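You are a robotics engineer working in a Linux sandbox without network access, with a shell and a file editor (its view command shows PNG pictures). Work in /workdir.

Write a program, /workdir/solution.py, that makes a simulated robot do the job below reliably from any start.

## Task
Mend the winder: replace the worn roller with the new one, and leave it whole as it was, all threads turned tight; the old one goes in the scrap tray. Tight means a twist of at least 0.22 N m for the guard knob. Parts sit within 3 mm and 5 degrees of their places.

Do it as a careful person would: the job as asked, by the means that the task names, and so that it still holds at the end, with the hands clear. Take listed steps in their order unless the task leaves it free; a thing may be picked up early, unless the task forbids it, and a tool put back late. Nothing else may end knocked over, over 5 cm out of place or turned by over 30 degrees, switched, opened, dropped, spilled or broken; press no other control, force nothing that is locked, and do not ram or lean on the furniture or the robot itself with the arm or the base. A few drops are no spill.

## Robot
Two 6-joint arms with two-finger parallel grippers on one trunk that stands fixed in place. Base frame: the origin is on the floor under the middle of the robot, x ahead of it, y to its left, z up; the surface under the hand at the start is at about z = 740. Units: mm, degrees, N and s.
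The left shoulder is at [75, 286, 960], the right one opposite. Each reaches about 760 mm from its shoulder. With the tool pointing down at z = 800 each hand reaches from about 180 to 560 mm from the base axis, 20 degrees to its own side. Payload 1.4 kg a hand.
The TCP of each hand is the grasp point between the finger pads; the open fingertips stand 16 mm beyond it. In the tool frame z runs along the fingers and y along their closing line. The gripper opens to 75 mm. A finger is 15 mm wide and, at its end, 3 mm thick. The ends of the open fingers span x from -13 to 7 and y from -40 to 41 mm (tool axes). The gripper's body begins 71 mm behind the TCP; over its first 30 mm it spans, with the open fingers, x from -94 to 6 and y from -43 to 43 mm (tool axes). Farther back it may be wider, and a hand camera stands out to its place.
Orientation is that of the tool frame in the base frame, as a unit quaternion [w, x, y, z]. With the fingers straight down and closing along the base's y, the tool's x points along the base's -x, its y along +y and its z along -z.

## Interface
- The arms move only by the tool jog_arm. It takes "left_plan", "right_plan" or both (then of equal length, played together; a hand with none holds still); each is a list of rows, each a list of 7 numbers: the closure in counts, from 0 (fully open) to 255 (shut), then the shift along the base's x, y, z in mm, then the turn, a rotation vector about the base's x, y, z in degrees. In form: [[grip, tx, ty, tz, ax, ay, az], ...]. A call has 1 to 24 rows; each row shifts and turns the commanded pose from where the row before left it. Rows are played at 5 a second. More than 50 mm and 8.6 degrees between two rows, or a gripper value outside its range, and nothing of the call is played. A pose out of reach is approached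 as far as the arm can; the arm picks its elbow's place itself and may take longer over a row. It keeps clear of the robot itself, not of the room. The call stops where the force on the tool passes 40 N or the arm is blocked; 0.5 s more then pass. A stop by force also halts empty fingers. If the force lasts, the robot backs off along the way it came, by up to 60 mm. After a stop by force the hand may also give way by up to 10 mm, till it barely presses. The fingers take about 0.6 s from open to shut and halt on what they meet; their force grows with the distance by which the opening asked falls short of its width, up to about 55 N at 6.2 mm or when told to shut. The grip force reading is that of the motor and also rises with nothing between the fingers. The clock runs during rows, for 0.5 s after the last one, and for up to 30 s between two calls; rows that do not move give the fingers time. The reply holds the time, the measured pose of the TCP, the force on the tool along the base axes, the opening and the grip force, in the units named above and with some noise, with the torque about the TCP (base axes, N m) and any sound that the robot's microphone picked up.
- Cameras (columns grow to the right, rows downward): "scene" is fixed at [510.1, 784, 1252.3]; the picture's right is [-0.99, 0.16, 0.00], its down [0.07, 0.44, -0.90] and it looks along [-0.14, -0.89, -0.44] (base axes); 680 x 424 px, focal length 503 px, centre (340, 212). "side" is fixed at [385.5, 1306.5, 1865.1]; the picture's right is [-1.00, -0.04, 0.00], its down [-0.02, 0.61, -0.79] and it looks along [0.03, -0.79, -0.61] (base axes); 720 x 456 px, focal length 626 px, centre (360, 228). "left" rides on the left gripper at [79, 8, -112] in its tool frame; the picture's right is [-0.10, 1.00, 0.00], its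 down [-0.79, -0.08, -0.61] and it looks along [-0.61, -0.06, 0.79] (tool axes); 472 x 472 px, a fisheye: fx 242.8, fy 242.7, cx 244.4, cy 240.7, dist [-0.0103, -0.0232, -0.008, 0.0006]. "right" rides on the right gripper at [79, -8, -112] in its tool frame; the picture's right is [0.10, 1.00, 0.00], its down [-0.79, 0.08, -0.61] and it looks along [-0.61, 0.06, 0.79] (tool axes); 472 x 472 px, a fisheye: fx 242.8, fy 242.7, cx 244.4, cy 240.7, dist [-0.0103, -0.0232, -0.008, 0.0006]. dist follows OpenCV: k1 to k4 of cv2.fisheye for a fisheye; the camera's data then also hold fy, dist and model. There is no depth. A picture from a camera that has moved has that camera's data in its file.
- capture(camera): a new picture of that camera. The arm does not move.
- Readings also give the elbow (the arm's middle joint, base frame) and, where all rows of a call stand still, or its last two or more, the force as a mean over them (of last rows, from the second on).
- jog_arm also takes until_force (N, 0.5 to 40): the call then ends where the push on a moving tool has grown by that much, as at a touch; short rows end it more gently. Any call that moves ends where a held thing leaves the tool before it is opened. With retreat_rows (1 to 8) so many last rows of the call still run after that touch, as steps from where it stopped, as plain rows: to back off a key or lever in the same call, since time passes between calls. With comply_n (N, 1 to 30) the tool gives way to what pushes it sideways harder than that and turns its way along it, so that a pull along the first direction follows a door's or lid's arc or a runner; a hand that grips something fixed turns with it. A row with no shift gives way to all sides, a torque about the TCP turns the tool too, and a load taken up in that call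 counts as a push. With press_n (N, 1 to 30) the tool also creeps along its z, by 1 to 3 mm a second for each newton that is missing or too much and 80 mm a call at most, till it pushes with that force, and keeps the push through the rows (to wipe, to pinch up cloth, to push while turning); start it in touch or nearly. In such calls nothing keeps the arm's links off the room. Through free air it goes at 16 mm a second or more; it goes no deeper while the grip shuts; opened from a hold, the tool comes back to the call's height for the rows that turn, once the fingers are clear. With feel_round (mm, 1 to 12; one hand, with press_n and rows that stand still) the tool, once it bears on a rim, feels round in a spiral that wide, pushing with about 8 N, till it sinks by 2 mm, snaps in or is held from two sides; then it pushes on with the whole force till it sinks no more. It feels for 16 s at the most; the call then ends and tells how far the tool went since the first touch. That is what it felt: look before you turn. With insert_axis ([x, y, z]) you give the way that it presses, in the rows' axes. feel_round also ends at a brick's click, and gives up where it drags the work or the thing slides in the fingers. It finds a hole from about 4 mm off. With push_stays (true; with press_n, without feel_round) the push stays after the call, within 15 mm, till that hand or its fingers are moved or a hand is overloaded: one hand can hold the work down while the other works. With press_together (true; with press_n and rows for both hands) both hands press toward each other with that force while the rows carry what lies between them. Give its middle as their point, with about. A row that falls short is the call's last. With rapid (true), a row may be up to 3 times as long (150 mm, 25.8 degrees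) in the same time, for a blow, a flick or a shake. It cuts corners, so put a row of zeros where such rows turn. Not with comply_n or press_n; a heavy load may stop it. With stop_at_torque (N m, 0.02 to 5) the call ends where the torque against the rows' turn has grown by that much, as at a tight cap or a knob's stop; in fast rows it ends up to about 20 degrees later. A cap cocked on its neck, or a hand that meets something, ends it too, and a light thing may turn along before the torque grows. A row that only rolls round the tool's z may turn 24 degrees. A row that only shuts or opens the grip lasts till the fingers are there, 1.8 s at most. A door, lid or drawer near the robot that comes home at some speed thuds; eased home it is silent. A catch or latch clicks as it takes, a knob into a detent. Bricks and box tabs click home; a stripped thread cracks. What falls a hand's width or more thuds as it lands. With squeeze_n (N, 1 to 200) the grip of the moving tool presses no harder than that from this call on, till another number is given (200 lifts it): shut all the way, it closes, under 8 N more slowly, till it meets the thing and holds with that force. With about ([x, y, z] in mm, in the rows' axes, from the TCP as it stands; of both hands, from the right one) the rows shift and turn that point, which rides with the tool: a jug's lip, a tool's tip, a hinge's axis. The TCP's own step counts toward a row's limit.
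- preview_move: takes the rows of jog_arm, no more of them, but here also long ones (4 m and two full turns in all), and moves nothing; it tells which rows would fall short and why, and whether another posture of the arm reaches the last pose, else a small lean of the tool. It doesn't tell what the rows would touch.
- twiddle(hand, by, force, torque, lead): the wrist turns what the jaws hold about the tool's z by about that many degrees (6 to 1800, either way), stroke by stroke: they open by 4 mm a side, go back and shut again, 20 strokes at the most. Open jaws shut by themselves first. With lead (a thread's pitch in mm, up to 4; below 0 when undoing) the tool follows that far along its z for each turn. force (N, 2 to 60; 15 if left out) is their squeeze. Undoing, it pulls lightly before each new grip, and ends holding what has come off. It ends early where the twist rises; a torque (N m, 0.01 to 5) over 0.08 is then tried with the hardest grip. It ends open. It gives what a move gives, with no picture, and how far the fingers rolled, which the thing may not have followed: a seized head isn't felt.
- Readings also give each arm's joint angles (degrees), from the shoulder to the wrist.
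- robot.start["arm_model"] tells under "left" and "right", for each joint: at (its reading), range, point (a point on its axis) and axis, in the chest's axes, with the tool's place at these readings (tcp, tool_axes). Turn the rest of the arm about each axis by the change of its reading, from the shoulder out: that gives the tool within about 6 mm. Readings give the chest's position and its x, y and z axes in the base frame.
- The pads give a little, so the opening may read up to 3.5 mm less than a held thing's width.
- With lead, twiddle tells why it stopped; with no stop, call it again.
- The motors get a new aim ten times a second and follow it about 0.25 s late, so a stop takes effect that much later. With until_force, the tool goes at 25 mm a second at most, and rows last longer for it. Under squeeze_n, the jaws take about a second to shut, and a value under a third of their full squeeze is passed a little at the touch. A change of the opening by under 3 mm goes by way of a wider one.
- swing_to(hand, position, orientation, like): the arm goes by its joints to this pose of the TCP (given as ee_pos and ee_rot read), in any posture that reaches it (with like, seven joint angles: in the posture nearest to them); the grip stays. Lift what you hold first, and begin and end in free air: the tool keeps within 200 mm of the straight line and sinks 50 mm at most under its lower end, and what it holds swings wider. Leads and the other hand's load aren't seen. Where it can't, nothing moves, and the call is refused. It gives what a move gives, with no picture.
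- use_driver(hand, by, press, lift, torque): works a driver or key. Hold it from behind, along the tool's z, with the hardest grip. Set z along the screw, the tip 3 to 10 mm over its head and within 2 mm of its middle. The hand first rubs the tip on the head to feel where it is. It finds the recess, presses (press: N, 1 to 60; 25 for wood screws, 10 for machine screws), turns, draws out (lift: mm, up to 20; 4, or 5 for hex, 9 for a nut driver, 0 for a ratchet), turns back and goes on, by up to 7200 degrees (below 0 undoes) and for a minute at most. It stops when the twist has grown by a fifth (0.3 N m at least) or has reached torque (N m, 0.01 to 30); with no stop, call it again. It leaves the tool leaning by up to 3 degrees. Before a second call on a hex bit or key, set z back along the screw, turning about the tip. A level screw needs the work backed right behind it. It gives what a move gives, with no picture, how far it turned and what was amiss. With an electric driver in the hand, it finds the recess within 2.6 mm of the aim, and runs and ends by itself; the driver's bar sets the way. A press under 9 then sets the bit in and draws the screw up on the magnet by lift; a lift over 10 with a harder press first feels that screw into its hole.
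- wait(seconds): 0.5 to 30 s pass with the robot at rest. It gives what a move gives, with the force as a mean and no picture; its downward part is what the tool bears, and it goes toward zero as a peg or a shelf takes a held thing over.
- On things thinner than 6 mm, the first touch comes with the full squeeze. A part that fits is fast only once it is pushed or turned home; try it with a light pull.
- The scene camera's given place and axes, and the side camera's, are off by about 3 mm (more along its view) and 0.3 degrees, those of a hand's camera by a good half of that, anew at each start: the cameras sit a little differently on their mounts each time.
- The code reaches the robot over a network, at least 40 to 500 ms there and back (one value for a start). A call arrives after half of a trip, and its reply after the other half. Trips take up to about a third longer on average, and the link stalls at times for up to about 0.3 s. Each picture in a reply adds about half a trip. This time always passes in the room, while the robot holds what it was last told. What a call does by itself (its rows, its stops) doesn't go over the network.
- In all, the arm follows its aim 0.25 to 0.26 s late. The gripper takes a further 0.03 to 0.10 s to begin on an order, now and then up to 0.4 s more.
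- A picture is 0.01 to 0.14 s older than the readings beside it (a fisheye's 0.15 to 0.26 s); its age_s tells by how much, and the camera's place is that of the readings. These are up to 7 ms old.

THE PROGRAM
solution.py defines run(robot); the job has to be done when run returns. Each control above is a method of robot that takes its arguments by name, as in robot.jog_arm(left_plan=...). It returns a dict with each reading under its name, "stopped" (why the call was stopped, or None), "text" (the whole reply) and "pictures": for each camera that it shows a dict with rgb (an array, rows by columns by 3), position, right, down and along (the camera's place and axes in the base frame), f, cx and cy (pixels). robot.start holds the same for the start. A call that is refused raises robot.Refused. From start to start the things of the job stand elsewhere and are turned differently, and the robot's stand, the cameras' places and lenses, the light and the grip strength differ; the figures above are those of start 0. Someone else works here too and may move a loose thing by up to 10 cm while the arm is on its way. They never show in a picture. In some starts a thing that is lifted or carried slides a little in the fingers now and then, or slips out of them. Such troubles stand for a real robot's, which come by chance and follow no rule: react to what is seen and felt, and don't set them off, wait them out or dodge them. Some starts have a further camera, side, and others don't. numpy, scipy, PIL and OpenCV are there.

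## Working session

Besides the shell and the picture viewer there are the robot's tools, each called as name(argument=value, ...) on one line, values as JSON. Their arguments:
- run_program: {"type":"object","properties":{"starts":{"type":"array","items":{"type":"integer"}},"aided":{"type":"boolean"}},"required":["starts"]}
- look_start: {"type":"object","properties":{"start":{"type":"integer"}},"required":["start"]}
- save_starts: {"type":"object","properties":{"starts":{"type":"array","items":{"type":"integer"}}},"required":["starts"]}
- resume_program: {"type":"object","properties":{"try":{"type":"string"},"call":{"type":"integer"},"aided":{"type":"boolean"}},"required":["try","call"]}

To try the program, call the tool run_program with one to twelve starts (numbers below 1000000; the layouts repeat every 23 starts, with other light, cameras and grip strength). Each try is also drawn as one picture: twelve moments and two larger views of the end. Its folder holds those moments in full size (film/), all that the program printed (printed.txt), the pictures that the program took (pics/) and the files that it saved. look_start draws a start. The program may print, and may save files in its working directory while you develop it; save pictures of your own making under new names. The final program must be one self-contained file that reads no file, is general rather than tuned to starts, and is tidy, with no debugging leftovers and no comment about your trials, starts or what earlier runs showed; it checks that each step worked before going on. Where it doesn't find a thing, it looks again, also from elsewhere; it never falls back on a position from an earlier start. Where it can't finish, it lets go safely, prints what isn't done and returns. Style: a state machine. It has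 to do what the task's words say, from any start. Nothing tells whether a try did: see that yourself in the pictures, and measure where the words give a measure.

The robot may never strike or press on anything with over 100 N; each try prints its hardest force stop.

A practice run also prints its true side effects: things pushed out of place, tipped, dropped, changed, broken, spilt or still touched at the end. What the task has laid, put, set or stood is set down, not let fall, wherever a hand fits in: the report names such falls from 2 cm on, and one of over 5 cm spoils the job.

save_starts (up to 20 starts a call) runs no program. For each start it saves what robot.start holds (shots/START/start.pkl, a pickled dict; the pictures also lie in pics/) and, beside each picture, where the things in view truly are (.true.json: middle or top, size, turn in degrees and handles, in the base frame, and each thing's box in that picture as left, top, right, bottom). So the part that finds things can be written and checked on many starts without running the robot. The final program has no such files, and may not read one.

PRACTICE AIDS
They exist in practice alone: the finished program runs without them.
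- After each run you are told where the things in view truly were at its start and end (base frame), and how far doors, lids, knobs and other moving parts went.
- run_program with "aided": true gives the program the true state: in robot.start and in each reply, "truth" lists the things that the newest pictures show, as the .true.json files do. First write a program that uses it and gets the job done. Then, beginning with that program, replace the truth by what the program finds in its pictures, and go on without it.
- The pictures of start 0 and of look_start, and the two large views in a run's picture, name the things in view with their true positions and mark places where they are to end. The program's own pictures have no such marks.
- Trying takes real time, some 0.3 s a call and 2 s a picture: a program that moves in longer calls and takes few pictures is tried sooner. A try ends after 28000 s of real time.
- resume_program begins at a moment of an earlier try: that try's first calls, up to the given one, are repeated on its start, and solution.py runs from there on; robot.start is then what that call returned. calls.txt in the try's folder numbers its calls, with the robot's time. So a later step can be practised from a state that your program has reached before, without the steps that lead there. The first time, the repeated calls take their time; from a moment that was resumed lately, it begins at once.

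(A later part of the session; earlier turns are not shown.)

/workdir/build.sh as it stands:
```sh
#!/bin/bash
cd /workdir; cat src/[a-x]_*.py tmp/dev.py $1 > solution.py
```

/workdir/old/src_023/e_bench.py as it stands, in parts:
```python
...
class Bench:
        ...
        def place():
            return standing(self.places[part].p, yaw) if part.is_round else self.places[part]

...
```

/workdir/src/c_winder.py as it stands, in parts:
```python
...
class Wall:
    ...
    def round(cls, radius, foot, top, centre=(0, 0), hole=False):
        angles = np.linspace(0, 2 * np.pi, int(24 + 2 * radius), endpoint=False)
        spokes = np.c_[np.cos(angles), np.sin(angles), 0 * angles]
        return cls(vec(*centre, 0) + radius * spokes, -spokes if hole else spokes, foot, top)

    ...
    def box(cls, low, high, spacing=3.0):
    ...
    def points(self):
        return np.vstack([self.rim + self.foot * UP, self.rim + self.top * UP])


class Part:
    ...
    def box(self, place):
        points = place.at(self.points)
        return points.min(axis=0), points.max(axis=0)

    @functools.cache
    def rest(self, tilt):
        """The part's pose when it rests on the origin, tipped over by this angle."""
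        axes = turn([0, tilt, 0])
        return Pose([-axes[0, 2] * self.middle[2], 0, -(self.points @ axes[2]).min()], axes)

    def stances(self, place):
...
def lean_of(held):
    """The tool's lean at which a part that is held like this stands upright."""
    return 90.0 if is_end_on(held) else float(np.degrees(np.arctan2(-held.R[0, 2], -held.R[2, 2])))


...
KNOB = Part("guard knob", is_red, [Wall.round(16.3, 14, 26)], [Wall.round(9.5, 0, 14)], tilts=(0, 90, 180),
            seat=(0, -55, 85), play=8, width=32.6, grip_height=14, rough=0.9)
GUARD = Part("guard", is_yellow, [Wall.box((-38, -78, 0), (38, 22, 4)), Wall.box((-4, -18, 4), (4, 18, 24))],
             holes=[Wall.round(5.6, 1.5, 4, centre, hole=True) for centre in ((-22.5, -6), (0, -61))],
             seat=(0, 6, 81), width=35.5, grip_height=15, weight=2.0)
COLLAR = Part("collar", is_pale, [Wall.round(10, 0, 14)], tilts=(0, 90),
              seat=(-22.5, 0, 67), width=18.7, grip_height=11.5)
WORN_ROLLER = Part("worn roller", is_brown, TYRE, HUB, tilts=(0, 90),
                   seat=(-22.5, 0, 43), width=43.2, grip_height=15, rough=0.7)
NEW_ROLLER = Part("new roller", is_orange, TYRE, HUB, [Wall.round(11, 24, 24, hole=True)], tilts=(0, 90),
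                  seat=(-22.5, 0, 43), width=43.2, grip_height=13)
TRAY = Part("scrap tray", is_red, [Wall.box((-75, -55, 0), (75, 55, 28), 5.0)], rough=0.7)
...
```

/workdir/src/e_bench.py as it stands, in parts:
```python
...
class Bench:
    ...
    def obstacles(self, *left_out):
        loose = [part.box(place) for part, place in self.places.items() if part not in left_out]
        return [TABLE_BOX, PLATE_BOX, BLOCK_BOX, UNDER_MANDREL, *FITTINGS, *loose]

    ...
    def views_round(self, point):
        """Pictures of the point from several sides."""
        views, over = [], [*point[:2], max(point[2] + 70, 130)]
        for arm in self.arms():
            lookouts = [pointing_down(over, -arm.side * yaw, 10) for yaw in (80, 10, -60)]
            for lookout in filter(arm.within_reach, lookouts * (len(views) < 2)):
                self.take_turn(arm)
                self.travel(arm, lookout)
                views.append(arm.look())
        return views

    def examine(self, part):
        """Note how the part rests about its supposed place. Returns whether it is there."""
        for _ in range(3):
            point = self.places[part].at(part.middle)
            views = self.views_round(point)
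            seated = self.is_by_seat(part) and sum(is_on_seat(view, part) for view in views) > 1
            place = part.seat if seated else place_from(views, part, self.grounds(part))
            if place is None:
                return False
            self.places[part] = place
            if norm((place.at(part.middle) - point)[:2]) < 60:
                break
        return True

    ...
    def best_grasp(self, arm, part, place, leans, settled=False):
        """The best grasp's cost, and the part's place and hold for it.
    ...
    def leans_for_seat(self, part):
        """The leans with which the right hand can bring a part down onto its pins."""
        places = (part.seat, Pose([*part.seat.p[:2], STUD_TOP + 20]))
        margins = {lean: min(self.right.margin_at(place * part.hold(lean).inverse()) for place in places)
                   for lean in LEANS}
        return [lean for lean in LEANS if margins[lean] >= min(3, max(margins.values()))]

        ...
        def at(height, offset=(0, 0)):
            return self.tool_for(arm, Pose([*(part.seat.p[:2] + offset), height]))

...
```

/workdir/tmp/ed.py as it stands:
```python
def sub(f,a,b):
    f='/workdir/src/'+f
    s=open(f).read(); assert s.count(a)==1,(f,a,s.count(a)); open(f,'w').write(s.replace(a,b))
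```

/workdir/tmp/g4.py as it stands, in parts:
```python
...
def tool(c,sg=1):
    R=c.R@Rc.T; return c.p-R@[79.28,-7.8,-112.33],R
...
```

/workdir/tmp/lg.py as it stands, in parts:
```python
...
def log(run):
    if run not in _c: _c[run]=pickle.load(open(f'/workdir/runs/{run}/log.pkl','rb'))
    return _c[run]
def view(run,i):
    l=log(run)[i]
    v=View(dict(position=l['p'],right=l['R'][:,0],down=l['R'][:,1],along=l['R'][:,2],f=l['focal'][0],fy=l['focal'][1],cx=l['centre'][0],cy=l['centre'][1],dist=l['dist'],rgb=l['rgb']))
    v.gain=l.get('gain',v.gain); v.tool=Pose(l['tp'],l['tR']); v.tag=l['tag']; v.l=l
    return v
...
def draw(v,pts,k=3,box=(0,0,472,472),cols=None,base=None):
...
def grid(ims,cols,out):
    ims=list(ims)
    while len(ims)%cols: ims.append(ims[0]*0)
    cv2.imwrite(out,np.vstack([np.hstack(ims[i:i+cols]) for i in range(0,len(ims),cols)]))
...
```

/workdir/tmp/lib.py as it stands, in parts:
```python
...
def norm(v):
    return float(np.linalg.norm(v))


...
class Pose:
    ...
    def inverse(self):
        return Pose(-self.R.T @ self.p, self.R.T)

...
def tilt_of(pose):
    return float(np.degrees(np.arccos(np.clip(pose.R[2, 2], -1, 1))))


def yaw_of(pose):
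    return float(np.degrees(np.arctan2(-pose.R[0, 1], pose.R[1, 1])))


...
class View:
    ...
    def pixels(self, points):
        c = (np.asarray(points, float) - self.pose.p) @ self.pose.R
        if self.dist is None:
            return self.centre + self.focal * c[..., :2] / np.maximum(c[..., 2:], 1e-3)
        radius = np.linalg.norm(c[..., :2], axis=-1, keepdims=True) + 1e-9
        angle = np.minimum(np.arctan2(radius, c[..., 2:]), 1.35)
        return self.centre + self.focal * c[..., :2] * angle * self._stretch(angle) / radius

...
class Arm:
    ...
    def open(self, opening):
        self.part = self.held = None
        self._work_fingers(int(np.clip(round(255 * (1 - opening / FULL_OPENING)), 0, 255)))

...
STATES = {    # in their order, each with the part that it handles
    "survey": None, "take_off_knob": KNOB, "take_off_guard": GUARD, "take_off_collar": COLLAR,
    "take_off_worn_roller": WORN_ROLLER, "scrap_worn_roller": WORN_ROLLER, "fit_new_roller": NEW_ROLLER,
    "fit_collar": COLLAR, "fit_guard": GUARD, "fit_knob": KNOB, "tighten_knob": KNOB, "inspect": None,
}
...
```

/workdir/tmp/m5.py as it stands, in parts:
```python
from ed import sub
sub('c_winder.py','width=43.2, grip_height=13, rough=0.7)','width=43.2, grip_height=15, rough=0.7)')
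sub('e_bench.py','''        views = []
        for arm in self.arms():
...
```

```bash
cd /workdir && cp old/final_032.py solution.py && ls runs/033_start0 runs/033_start0/film runs/033_start0/pics | head -80; tail -30 runs/033_start0/printed.txt | cut -c1-250; cat tmp/lg.py tmp/dev.py
```

```text
runs/033_start0:
calls.pkl
calls.txt
film
film.png
log.pkl
moves.pkl
pics
plays.pkl
printed.txt
solution.py
state_105.pkl
state_115.pkl
state_124.pkl
state_133.pkl
state_142.pkl
state_2.pkl
state_8.pkl

runs/033_start0/film:
00_0s.png
01_19s.png
02_42s.png
03_63s.png
04_85s.png
05_106s.png
06_134s.png
07_163s.png
08_198s.png
09_239s.png
10_282s.png
11_327s.png

runs/033_start0/pics:
000_left.json
000_left.png
000_right.json
000_right.png
000_scene.json
000_scene.png
000_side.json
000_side.png
003_left.json
003_left.png
006_left.json
006_left.png
008_right.json
008_right.png
009_right.json
009_right.png
013_right.json
013_right.png
015_right.json
015_right.png
020_right.json
020_right.png
049_right.json
049_right.png
079_right.json
079_right.png
106_right.json
106_right.png
124_right.json
124_right.png
128_right.json
128_right.png
133_right.json
133_right.png
140_right.json
140_right.png
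142_right.json
142_right.png
144_right.json
144_right.png
150_right.json
150_right.png
152_right.json
152_right.png
155_right.json
155_right.png
   placed [(np.float64(0.86), array([-18., -60., 101.]), 90), (np.float64(0.87), array([-19., -62., 103.]), 82)]
STATE take_off_knob call 105 t 240.2
take_off_knob: no hand can get at the guard knob
  pic 13 call 111 r n 141 d 2.8 at [-20.1 -58.5 171.7] 80
  pic 14 call 113 r n 224 d 1.2 at [-17.5 -60.  173. ] 10
  pic 15 call 115 r n 170 d 0.6 at [-21.3 -64.2 170.8] -60
   placed [(np.float64(0.92), array([-20., -63., 105.]), 0), (np.float64(0.88), array([-20., -63., 104.]), 15)]
STATE take_off_knob call 115 t 262.2
take_off_knob: no hand can get at the guard knob
  pic 16 call 120 r n 155 d 2.4 at [-23.3 -62.  172.3] 80
  pic 17 call 122 r n 227 d 1.5 at [-19.7 -63.4 176.2] 10
  pic 18 call 124 r n 170 d 1.0 at [-20.7 -64.  172.9] -60
   placed [(np.float64(0.92), array([-20., -63., 105.]), 0), (np.float64(0.88), array([-20., -63., 104.]), 6)]
STATE take_off_knob call 124 t 281.8
take_off_knob: no hand can get at the guard knob
  pic 19 call 129 r n 153 d 1.9 at [-20.7 -62.1 174.9] 80
  pic 20 call 131 r n 226 d 1.3 at [-19.1 -63.  176.1] 10
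  pic 21 call 133 r n 174 d 0.9 at [-21.2 -64.1 173.3] -60
   placed [(np.float64(0.92), array([-20., -63., 105.]), 0), (np.float64(0.89), array([-20., -63., 104.]), 5)]
STATE take_off_knob call 133 t 301.5
take_off_knob: no hand can get at the guard knob
  pic 22 call 138 r n 155 d 1.8 at [-22.9 -62.3 173.4] 80
  pic 23 call 140 r n 221 d 0.5 at [-20.4 -62.6 177. ] 10
  pic 24 call 142 r n 172 d 1.3 at [-22.9 -65.8 171.3] -60
   placed [(np.float64(0.92), array([-20., -63., 105.]), 0), (np.float64(0.89), array([-20., -63., 104.]), 42)]
STATE take_off_knob call 142 t 321.2
take_off_knob: no hand can get at the guard knob
Not done: take off knob, take off guard, take off collar, take off worn roller, scrap worn roller, fit new roller, fit collar, fit guard, fit knob, tighten knob, inspect
END call 146 t 327.4
----------------------------------------------------------------------------------------------------------------------------------------------------------------------------------------------------------------------------------------------------------
from lib import *
import pickle
np.set_printoptions(precision=2,suppress=True,linewidth=200)
_c={}
def log(run):
    if run not in _c: _c[run]=pickle.load(open(f'/workdir/runs/{run}/log.pkl','rb'))
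    return _c[run]
def view(run,i):
    l=log(run)[i]
    v=View(dict(position=l['p'],right=l['R'][:,0],down=l['R'][:,1],along=l['R'][:,2],f=l['focal'][0],fy=l['focal'][1],cx=l['centre'][0],cy=l['centre'][1],dist=l['dist'],rgb=l['rgb']))
    v.gain=l.get('gain',v.gain); v.tool=Pose(l['tp'],l['tR']); v.tag=l['tag']; v.l=l
    return v
def tri(obs):
    A=np.zeros((3,3));b=np.zeros(3)
    for p,d in obs:
        M=np.eye(3)-np.outer(d,d);A+=M;b+=M@p
    x=np.linalg.solve(A,b); return x,[round(norm(np.cross(x-p,d)),2) for p,d in obs]
def draw(v,pts,k=3,box=(0,0,472,472),cols=None,base=None):
    x0,y0,x1,y1=box
    im=cv2.resize(np.clip(v.rgb[y0:y1,x0:x1,::-1]*v.gain[::-1],0,255).astype(np.uint8),None,fx=k,fy=k,interpolation=cv2.INTER_CUBIC) if base is None else base
    for j,P in enumerate(pts):
        P=np.array(P,float)
        if len(P)==0: continue
        px=v.pixels(P) if P.shape[-1]==3 else P
        for u in px: cv2.circle(im,tuple(np.round(((u+.5-(x0,y0))*k-.5)*16).astype(int).tolist()),12,(cols or [(255,0,255),(255,255,0),(0,255,255),(255,255,255)])[j%4],-1,cv2.LINE_AA,4)
    return im
def grid(ims,cols,out):
    ims=list(ims)
    while len(ims)%cols: ims.append(ims[0]*0)
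    cv2.imwrite(out,np.vstack([np.hstack(ims[i:i+cols]) for i in range(0,len(ims),cols)]))
def boxpts(lo,hi,step=3):
    P=[]
    for a in range(3):
        o=[b for b in range(3) if b!=a]
        for u in (lo[o[0]],hi[o[0]]):
            for w in (lo[o[1]],hi[o[1]]):
                for t in np.arange(lo[a],hi[a],step):
                    p=[0,0,0];p[a]=t;p[o[0]]=u;p[o[1]]=w;P.append(p)
    return np.array(P)
def circ(c,r,n=24): a=np.arange(n)*2*np.pi/n; return np.array(c)+r*np.c_[np.cos(a),np.sin(a),0*a]


# ======== DEV
import pickle, sys, types, traceback
np.set_printoptions(precision=2,suppress=True,linewidth=160)
LOG=[]; MOVES=[]; CALLS=[]; PLAYS=[]
PARTS={p.name:p for p in (KNOB,GUARD,COLLAR,WORN_ROLLER,NEW_ROLLER,TRAY)}
class Proxy:
    def __init__(s,robot,n=0): s.r=robot; s.n=n; s.start=robot.start; s.Refused=robot.Refused; s.t=robot.start.get('t',0); s.truth=None; s.state=''
    def __getattr__(s,name):
        f=getattr(s.r,name)
        def call(**k):
            r=f(**k); s.n+=1; s.t=r.get('t',s.t)
            if name=='capture': s.truth=r.get('truth')
            else: CALLS.append((s.n,s.state,name,k,{a:b for a,b in r.items() if a!='pictures'}))
            if r.get('stopped'): print('   STOP',s.n,r['stopped'])
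            extra=[l[:300] for l in r['text'].split('\n') if l.strip() and not l.startswith(('left_','right_','chest','t:'))]
            extra=[l for l in extra if not l.startswith(QUIET)]
            if extra and name!='capture': print('   TEXT',s.n,extra)
            return r
        return call
_capture,_locate,_learn=Arm.capture,Arm.locate,Arm._learn
def locate(arm,v):
    p0=arm.pose; n=_locate(arm,v); t=arm.pose; R=arm.robot
    LOG.append(dict(tag=f'{R.state} {sys._getframe(2).f_code.co_name}',n=n,call=R.n,t=R.t,hand=arm.hand,rgb=v.rgb.astype(np.uint8),gain=v.gain,p=v.pose.p,R=v.pose.R,focal=v.focal,centre=v.centre,dist=v.dist,q=arm.q,gap=arm.gap,tp=t.p,tR=t.R,d=p0.to(t),truth=R.truth,part=arm.part and arm.part.name,held=arm.held and (arm.held.p,arm.held.R)))
    print(f'  pic {len(LOG)-1} call {R.n} {arm.hand[0]} n {n} d {norm(p0.to(t)[:3]):.1f} at',t.p.round(1),round(yaw_of(t)))
    return n
def learn(arm,wanted,ways):
    MOVES.append((arm.hand,sys._getframe(1).f_code.co_name,wanted,arm.q,ways,arm.lag.copy(),arm.sag.copy())); _learn(arm,wanted,ways)
_play=Arm.play
def play(arm,path,**o):
    q0=arm.q; r=_play(arm,path,**o)
    PLAYS.append(dict(call=arm.robot.n,hand=arm.hand,who=[sys._getframe(i).f_code.co_name for i in (1,2,3)],q0=q0,path=np.array(path),sag=arm.sag.copy(),lag=arm.lag_at(path[-1]),q=arm.q,part=arm.part and arm.part.name,f=arm.reply[arm.hand+'_ft_force'],pose=arm.pose.p,want=arm.pose_at(path[-1]).p))
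    return r
Arm.locate,Arm._learn,Arm.play=locate,learn,play
QUIET=('right joints allow','left joints allow','stops so far','stopped in')
class Pk(pickle.Pickler):
    def persistent_id(s,o):
        if isinstance(o,Part): return ('part',o.name)
        if isinstance(o,Proxy): return ('robot',)
        if isinstance(o,type) and o.__name__ in ('Pose','Arm','Chain','Job','Strokes'): return ('cls',o.__name__)
        for p in PARTS.values():
            if p.seat is not None and o is p.seat: return ('seat',p.name)
    def reducer_override(s,o):
        if type(o).__name__ in ('Pose','Arm','Chain','Job','Strokes'): return object.__new__,(type(o),),o.__dict__
        return NotImplemented
def load(f,robot):
    class U(pickle.Unpickler):
        def persistent_load(s,k): return robot if k[0]=='robot' else globals()[k[1]] if k[0]=='cls' else PARTS[k[1]] if k[0]=='part' else PARTS[k[1]].seat
    return U(open(f,'rb')).load()
def hook(name):
    f=getattr(Job,name)
    def g(job):
        R=job.right.robot; R.state=name
        print(f'STATE {name} call {R.n} t {R.t}')
        try: Pk(open(f'state_{R.n}.pkl','wb')).dump((name,job))
        except Exception as e: print('no pickle')
        if name==STOP: raise SystemExit
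        return f(job)
    setattr(Job,name,g)
for _n in list(Job.__dict__):
    if _n in STATES: hook(_n)
RESUME=STOP=MAIN=None
_run=run
def run(robot):
    R=Proxy(robot,RESUME[1] if RESUME else 0)
    try:
        if RESUME:
            name,job=load(f'/workdir/runs/{RESUME[0]}/state_{RESUME[1]}.pkl',R)
            Job.survey=lambda job: name
            Job.__new__=lambda cls,*a: job
            Job.__init__=lambda *a: None
        if MAIN: MAIN(R)
        else: _run(R)
    except BaseException:
        print("TRACE"," | ".join(l.strip() for l in traceback.format_exc().split("\n") if "File" in l or "Error" in l or "Trouble" in l)[-700:])
    print('END call',R.n,'t',R.t)
    pickle.dump(LOG,open('log.pkl','wb')); pickle.dump(MOVES,open('moves.pkl','wb')); pickle.dump(CALLS,open('calls.pkl','wb')); pickle.dump(PLAYS,open('plays.pkl','wb'))
    print('-'*3000)
```

```bash
cd /workdir/tmp && cat ../src/[a-x]_*.py > lib.py && cat > k33.py <<'E'
from lg import *
ims=[]
for run,idx in (('033_start0',(13,14,15)),('033_start3',(13,14,15))):
    for i in idx:
        v=view(run,i); ims.append(draw(v,[],k=1.3))
grid(ims,3,'/workdir/tmp/k33.png')
for run in ('033_start0','033_start3'):
    t=log(run)[14]['truth']
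    for x in t:
        if 'knob' in x['name'] or x['name']=='guard': print(x)
E
python k33.py
```

```text
{'name': 'guard knob', 'centre': [416.0, -112.0, 838.0], 'size': [34.0, 34.0, 26.0], 'yaw': 70.0, 'tilt': 0, 'foot_top_z': [825.0, 851.0]}
{'name': 'guard knob', 'centre': [419.0, -213.0, 838.0], 'size': [34.0, 34.0, 26.0], 'yaw': 55.0, 'tilt': 0, 'foot_top_z': [825.0, 851.0]}
```

View /workdir/tmp/k33.png

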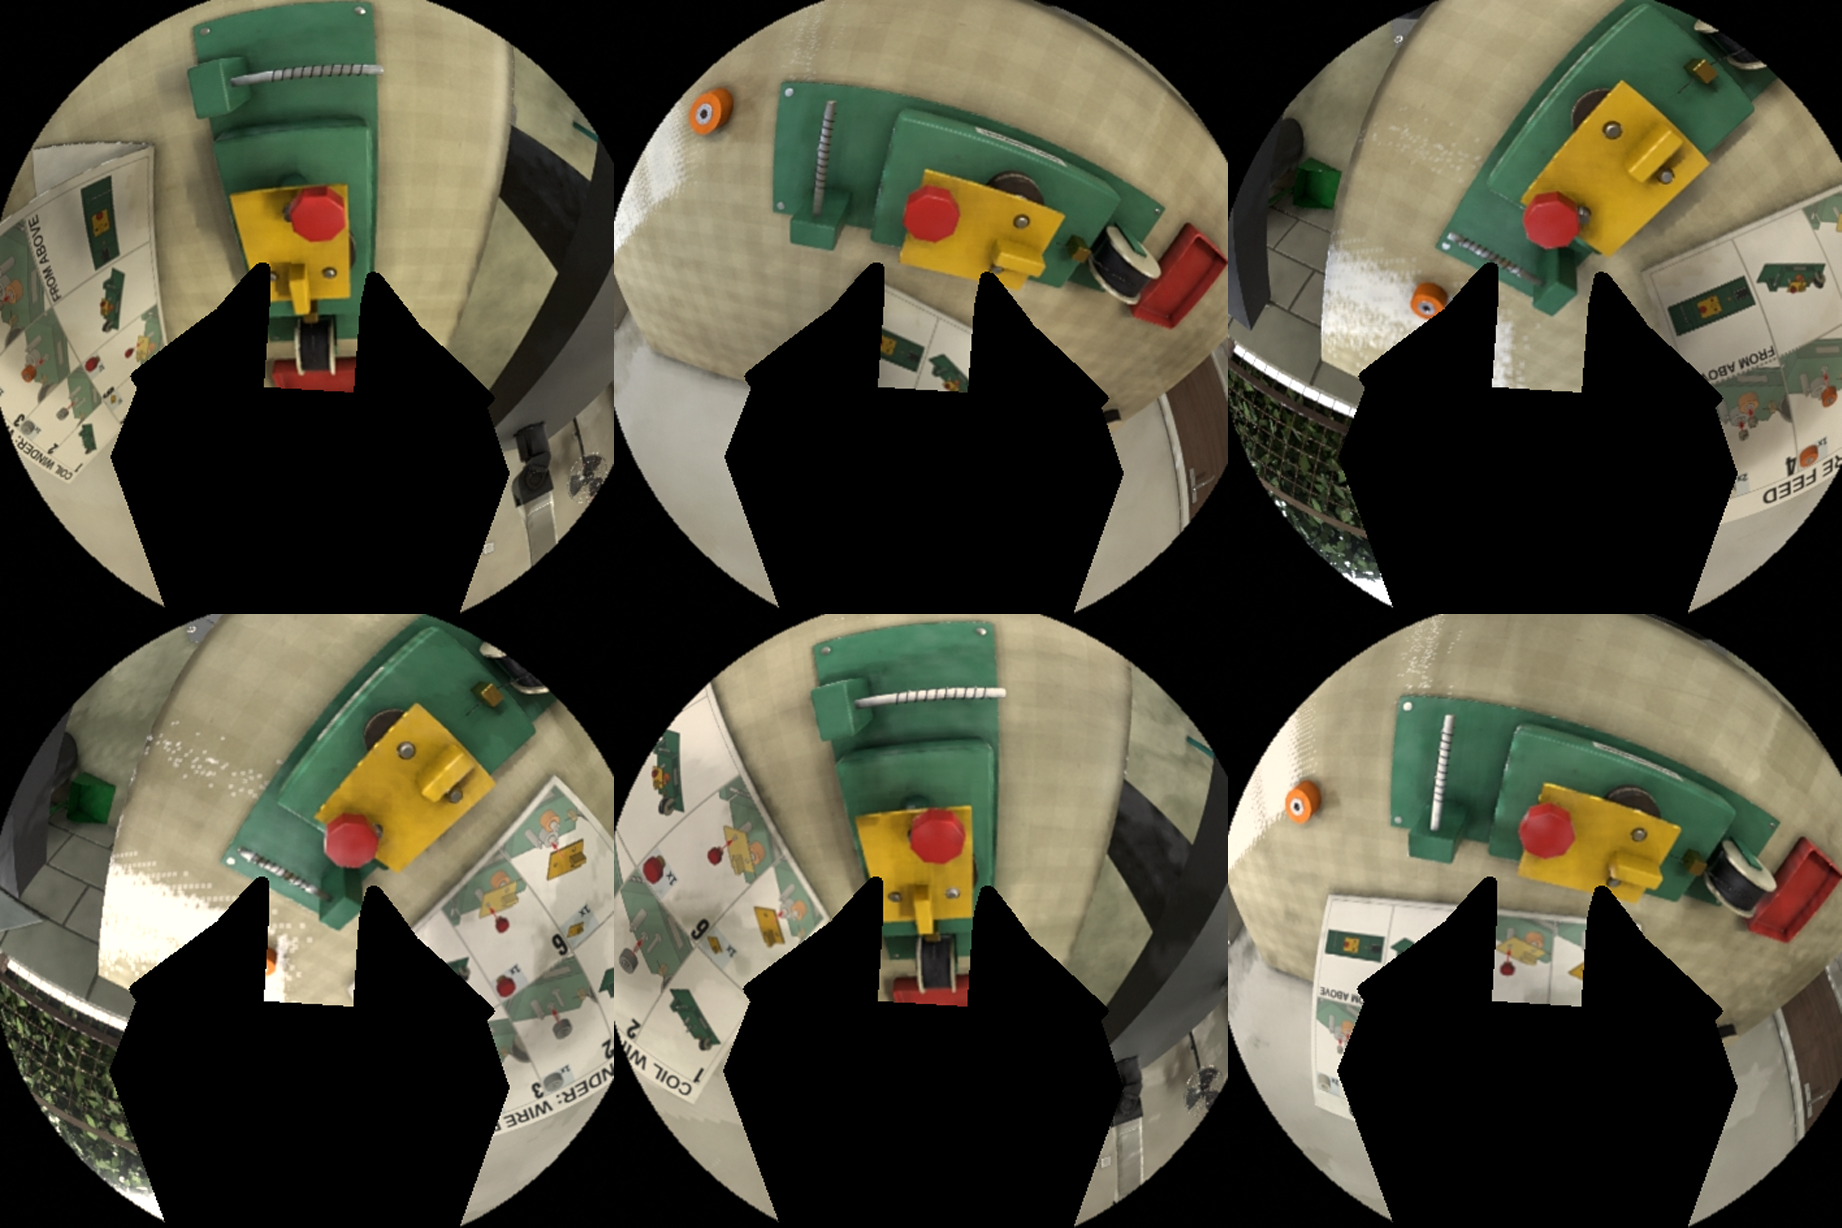

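```bash
cd /workdir/tmp && cat ed.py; cat > e34.py <<'E'
from ed import sub
sub('c_winder.py','''        return points.min(axis=0), points.max(axis=0)

''','''        return points.min(axis=0), points.max(axis=0)

    def boxes(self, place):
        """A box round each piece of the part."""
        pieces = (place.at(wall.points()) for wall in (*self.body, *self.marks))
        return [(points.min(axis=0), points.max(axis=0)) for points in pieces]

''')
sub('e_bench.py','''        loose = [part.box(place) for part, place in self.places.items() if part not in left_out]
''','''        loose = [box for part, place in self.places.items() if part not in left_out for box in part.boxes(place)]
''')
E
cat > ld.py <<'E'
import lib, pickle
from lib import *
np.set_printoptions(precision=2,suppress=True,linewidth=200)
PARTS={p.name:p for p in (KNOB,GUARD,COLLAR,WORN_ROLLER,NEW_ROLLER,TRAY)}
def load(f):
    class U(pickle.Unpickler):
        def persistent_load(s,k): return None if k[0]=='robot' else getattr(lib,k[1]) if k[0]=='cls' else PARTS[k[1]] if k[0]=='part' else PARTS[k[1]].seat
    return U(open('/workdir/runs/'+f,'rb')).load()
E
cat > g34.py <<'E'
from ld import *
import glob,time
for f in ('033_start0/state_115.pkl','033_start3/'+sorted(x.split('/')[-1] for x in glob.glob('/workdir/runs/033_start3/state_1*.pkl'))[1],'033_start6/'+sorted(x.split('/')[-1] for x in glob.glob('/workdir/runs/033_start6/state_4*.pkl'))[-1]):
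    name,job=load(f); part=STATES[name]; t=time.time()
    print(f,name,job.places[part].p,round(yaw_of(job.places[part])),tilt_of(job.places[part]))
    for arm in (job.right,job.left):
        c,g=job.best_grasp(arm,part,job.places[part],job.leans_for_seat(part))
        print('  ',arm.hand,c,g and (round(yaw_of(g[0]*g[1].inverse())),round(lean_of(g[1]))),time.time()-t)
E
python g34.py; python e34.py; cat ../src/[a-x]_*.py > lib.py; python g34.py
```

```text
def sub(f,a,b):
    f='/workdir/src/'+f
    s=open(f).read(); assert s.count(a)==1,(f,a,s.count(a)); open(f,'w').write(s.replace(a,b))
033_start0/state_115.pkl take_off_knob [-20.27 -62.71  85.  ] 0 6.445849674396954e-06
   right inf None 0.4759984016418457
   left inf None 0.9377732276916504
033_start3/state_100.pkl take_off_knob [-16.55 -63.42  85.  ] 0 1.020964787746499e-05
   right inf None 0.4964759349822998
   left inf None 0.9705154895782471
033_start6/state_405.pkl fit_guard [130.88  -0.04   0.  ] -21 0.0009005260249829731
   right inf None 0.21448493003845215
   left inf None 0.4101090431213379
033_start0/state_115.pkl take_off_knob [-20.27 -62.71  85.  ] 0 6.445849674396954e-06
   right 1.0335950155054339 (20, 0) 0.059209346771240234
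   left 8.458870044242643 (10, 40) 0.6659450531005859
033_start3/state_100.pkl take_off_knob [-16.55 -63.42  85.  ] 0 1.020964787746499e-05
   right 1.7864552567111847 (30, 0) 0.07040286064147949
   left 25.523235119120702 (-50, 40) 1.895127534866333
033_start6/state_405.pkl fit_guard [130.88  -0.04   0.  ] -21 0.0009005260249829731
   right inf None 0.2265915870666504
   left inf None 0.43093156814575195
```

```bash
cd /workdir && sed -n '100,108p' runs/033_start0/calls.txt | cut -c1-160; ls runs/033_start3/*.pkl; cat > tmp/eres.py <<'E'
RESUME=('033_start0',105)
STOP='take_off_collar'
E
./build.sh tmp/eres.py
```

```text
100 232.9 s jog_arm
101 233.0 s capture
102 234.6 s jog_arm
103 238.6 s jog_arm
104 240.2 s jog_arm
105 240.3 s capture
106 242.5 s jog_arm
107 245.5 s jog_arm
108 246.5 s jog_arm
runs/033_start3/calls.pkl
runs/033_start3/log.pkl
runs/033_start3/moves.pkl
runs/033_start3/plays.pkl
runs/033_start3/state_10.pkl
runs/033_start3/state_100.pkl
runs/033_start3/state_109.pkl
runs/033_start3/state_118.pkl
runs/033_start3/state_127.pkl
runs/033_start3/state_136.pkl
runs/033_start3/state_2.pkl
```

resume_program(try="033_start0", call=105)

```text
start 0: the program ran to its end; ended at 323 s after 47 calls; force stops 0; side effects: none; picture: runs/034_start0/film.png
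truly, at the start (base frame, mm): roller middle [389.0, -334.0, 752.0], turned -133.0 degrees; idler wheel middle [458.0, -50.0, 795.0], turned -90.0 degrees; roller guard middle [435.0, -72.0, 833.0], turned -90.0 degrees; guard knob middle [435.0, -105.0, 838.0], turned -90.0 degrees; worn roller middle [413.0, -50.0, 795.0], turned -90.0 degrees; scrap tray top [435.0, 240.0, 744.0], turned 0.0 degrees; scrap tray middle [435.0, 240.0, 754.0], turned 0.0 degrees
truly, at the end (base frame, mm): roller middle [389.0, -334.0, 752.0], turned -133.0 degrees; idler wheel middle [458.0, -50.0, 795.0], turned -90.0 degrees; spacer collar middle [413.0, -50.0, 814.0], turned -90.0 degrees; spacer collar middle [458.0, -50.0, 814.0], turned -90.0 degrees; roller guard middle [322.0, -213.0, 752.0], turned -90.0 degrees; guard knob middle [322.0, -95.0, 757.0], turned -164.0 degrees; worn roller middle [413.0, -50.0, 795.0], turned -90.0 degrees; scrap tray top [435.0, 240.0, 744.0], turned 0.0 degrees; scrap tray middle [435.0, 240.0, 754.0], turned 0.0 degrees; leaflet middle [726.0, 11.0, 873.0], turned -110.0 degrees
-------------------------------------------------------------------------------------------------------------------------------------------------------------------------------------------------------------------------------------------------------------------------------------------------------------------------------------------------------------------------------------------------------------------------------------------------------------------------------------------------------------------------------------------------------------------------------------------------------------------------------------------------------------------------------------------------------------------------------------------------------------------------------------------------------------------------------------------------------------------------------------------------------------------------------------------------------------------------------------------------------------------------------------------------------------------------------------------------------------------------------------------------------------------------------------------------------------------------------------------------------------------------------------------------------------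--------------------------------------------------------------------------------------------------------------------------------------------------------------------------------------------------------------------------------------------------------------------------------------------------------------------------------------------------------------------------------------------------------------------------------------------------------------------------------------------------------------------------------------------------------------------------------------------------------------------------------------------------------------------------------------------------------------------------------------------------------------------------------------------------------------------------------------------------------------------------------------------------------------------------------------------------------------------------------------------------------------------------------------------------------------------------------------------------------------------------------------------------------------------------------------------------------------------------------------------------------------------------------------
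```

```bash
cd /workdir && cut -c1-220 runs/034_start0/printed.txt | head -60
```

```text
STATE take_off_knob call 105 t 240.3
  pic 0 call 111 r n 155 d 1.7 at [-29.5 -68.9 144.8] 49
  pic 1 call 113 r n 158 d 0.2 at [-23.4 -68.7 110.7] 49
   between guard knob 0.32 0.5
  pic 2 call 116 r n 156 d 0.3 at [-24.5 -69.3 106.5] 49
   grasp guard knob 0.0 [0. 0. 0. 0. 0. 0.] lean -30 tilt 80 gap 32.6
  pic 3 call 118 r n 157 d 0.2 at [-25.7 -69.9 136.3] 49
   hold guard knob [0.3  0.29 0.37 0.19] [-0.07  0.06 -7.21 -0.14  0.05 -0.02]
  pic 4 call 122 r n 131 d 3.4 at [-119.4  -47.6   61.7] 104
   hold guard knob [0.34 0.34 0.36 0.36] [  0.   0. -12.   0.   0.   0.]
   lowered 1 [-0.25  3.48 -3.69]
  pic 5 call 129 r n 133 d 1.0 at [-122.5  -48.3   67.8] 105
STATE take_off_guard call 129 t 283.6
  pic 6 call 134 r n 201 d 2.8 at [ -4.6   5.2 152. ] 0
  pic 7 call 136 r n 185 d 0.9 at [ -2.4   4.6 104.9] 0
  pic 8 call 141 r n 195 d 0.4 at [ -0.5   6.7 105.3] 0
   grasp guard 0.63 [-0.3  -1.25  0.   -0.   -0.    0.03] lean 0 tilt 0 gap 35.5
  pic 9 call 143 r n 198 d 0.6 at [  0.7   7.8 130.3] 0
   hold guard [0.9 0.9 0.9 0.9] [-0.4   0.6   0.5  -0.52 -0.05  0.04]
  pic 10 call 146 r n 105 d 1.6 at [-117.7 -136.2   63.7] 0
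   hold guard [0.89 0.88 0.89 0.89] [ 0.16  0.31 -0.38 -0.84 -0.01 -0.16]
   lowered 0 [ 6.16  3.29 -0.48]
  pic 11 call 152 r n 119 d 1.4 at [-113.2 -134.5   66.6] 0
STATE take_off_collar call 152 t 322.8
TRACE File "solution.py", line 1865, in run | File "solution.py", line 1780, in run | File "solution.py", line 1849, in g
END call 152 t 322.8
----------------------------------------------------------------------------------------------------------------------------------------------------------------------------------------------------------------------------
```

View /workdir/runs/034_start0/film.png

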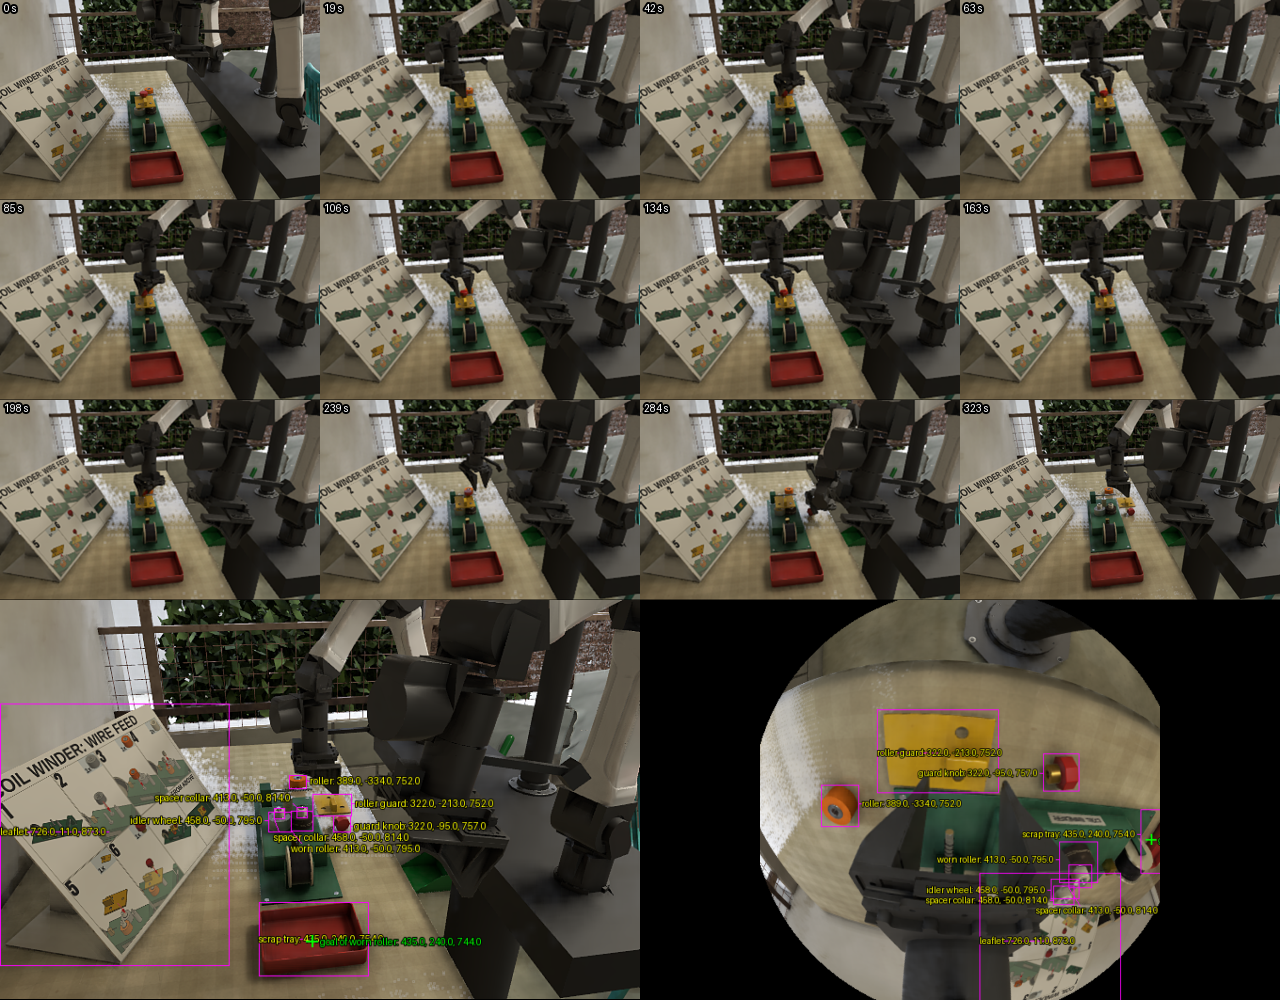

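```bash
cd /workdir/tmp && cat > k33.py <<'E'
from lg import *
ims=[]
for run,idx in (('033_start0',(9,10,11,12)),('034_start0',(0,1,2,4))):
    for i in idx:
        v=view(run,i); 
        c=v.pixels(np.array([-20,-63,100.]) if i<13 and not (run[2]=='4' and i==4) else v.tool.p).round().astype(int)
        x0,y0=np.clip(c-70,0,472-140); ims.append(draw(v,[],k=3,box=(x0,y0,x0+140,y0+140)))
        t=log(run)[i]['truth']
        print(run,i,log(run)[i]['call'],log(run)[i]['tag'],[ (x['centre'],x['tilt']) for x in (t or []) if 'knob' in x['name']])
grid(ims,4,'/workdir/tmp/k33.png')
E
python k33.py
```

```text
033_start0 9 82 take_off_knob take [([435.0, -105.0, 846.0], 0)]
033_start0 10 97 take_off_knob views_round [([416.0, -112.0, 838.0], 0)]
033_start0 11 101 take_off_knob views_round [([416.0, -112.0, 838.0], 0)]
033_start0 12 105 take_off_knob views_round [([416.0, -112.0, 838.0], 0)]
034_start0 0 111 take_off_knob hover_over []
034_start0 1 113 take_off_knob pick_up []
034_start0 2 116 take_off_knob pick_up []
034_start0 4 122 take_off_knob check_hold []
```

View /workdir/tmp/k33.png

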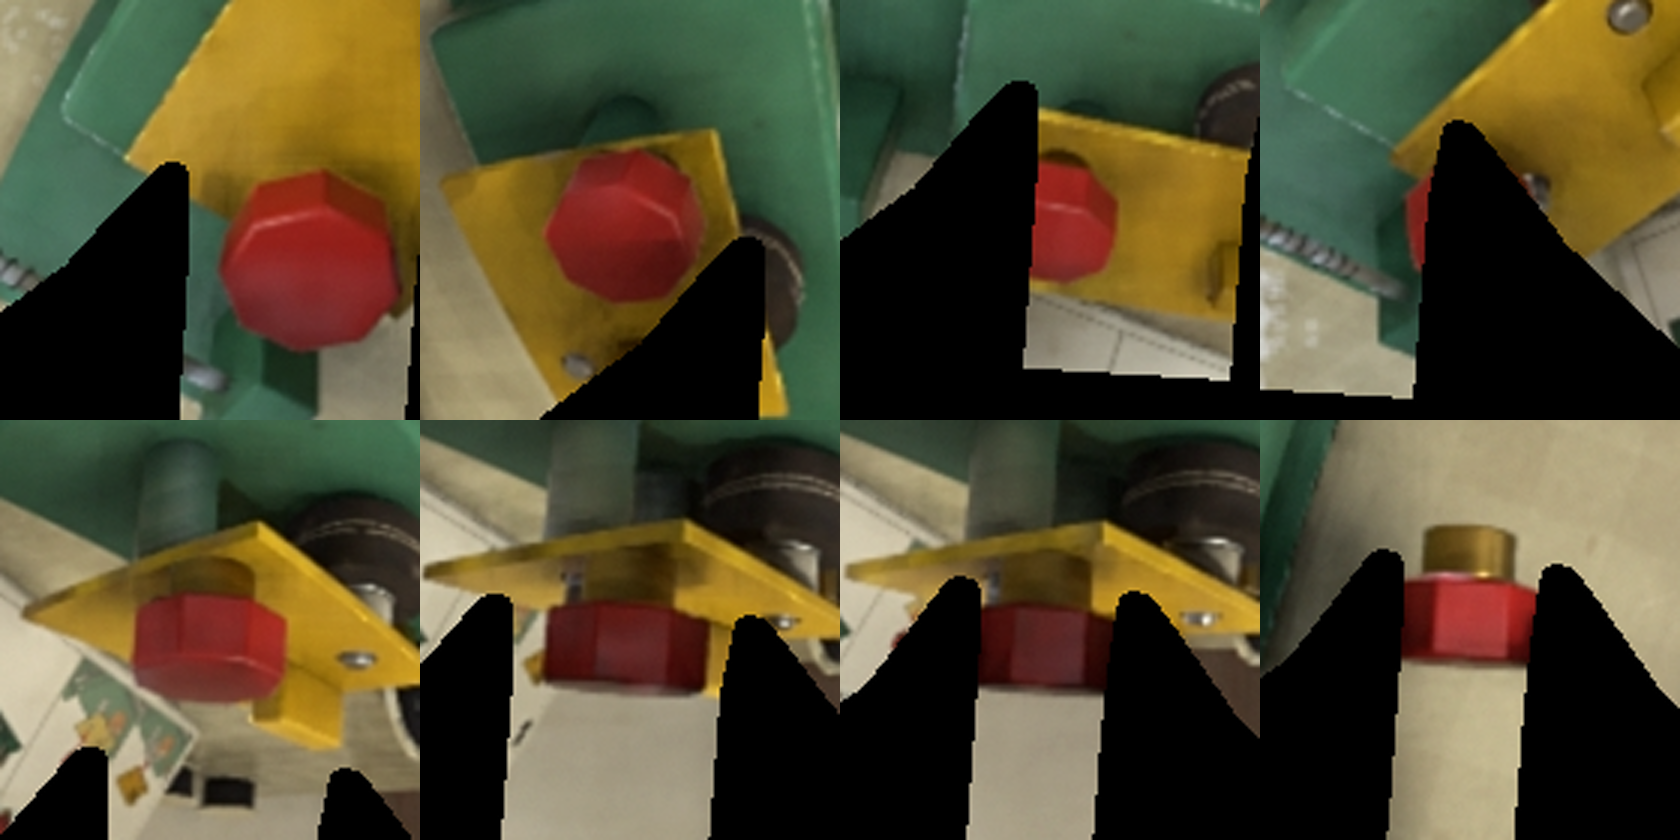

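```bash
cd /workdir/tmp && cat > e35.py <<'E'
from ed import sub
sub('e_bench.py','''[*point[:2], max(point[2] + 70, 130)]''','''[*point[:2], 124 + point[2] / 2]''')
sub('e_bench.py','''            if norm((place.at(part.middle) - point)[:2]) < 60:''','''            if norm(place.at(part.middle) - point) < 30:''')
E
python e35.py; cd ..; sed -i 's/^SEED=1/SEED=2/' tmp/edrop.py; ./build.sh tmp/edrop.py
```

```text
(no output)
```

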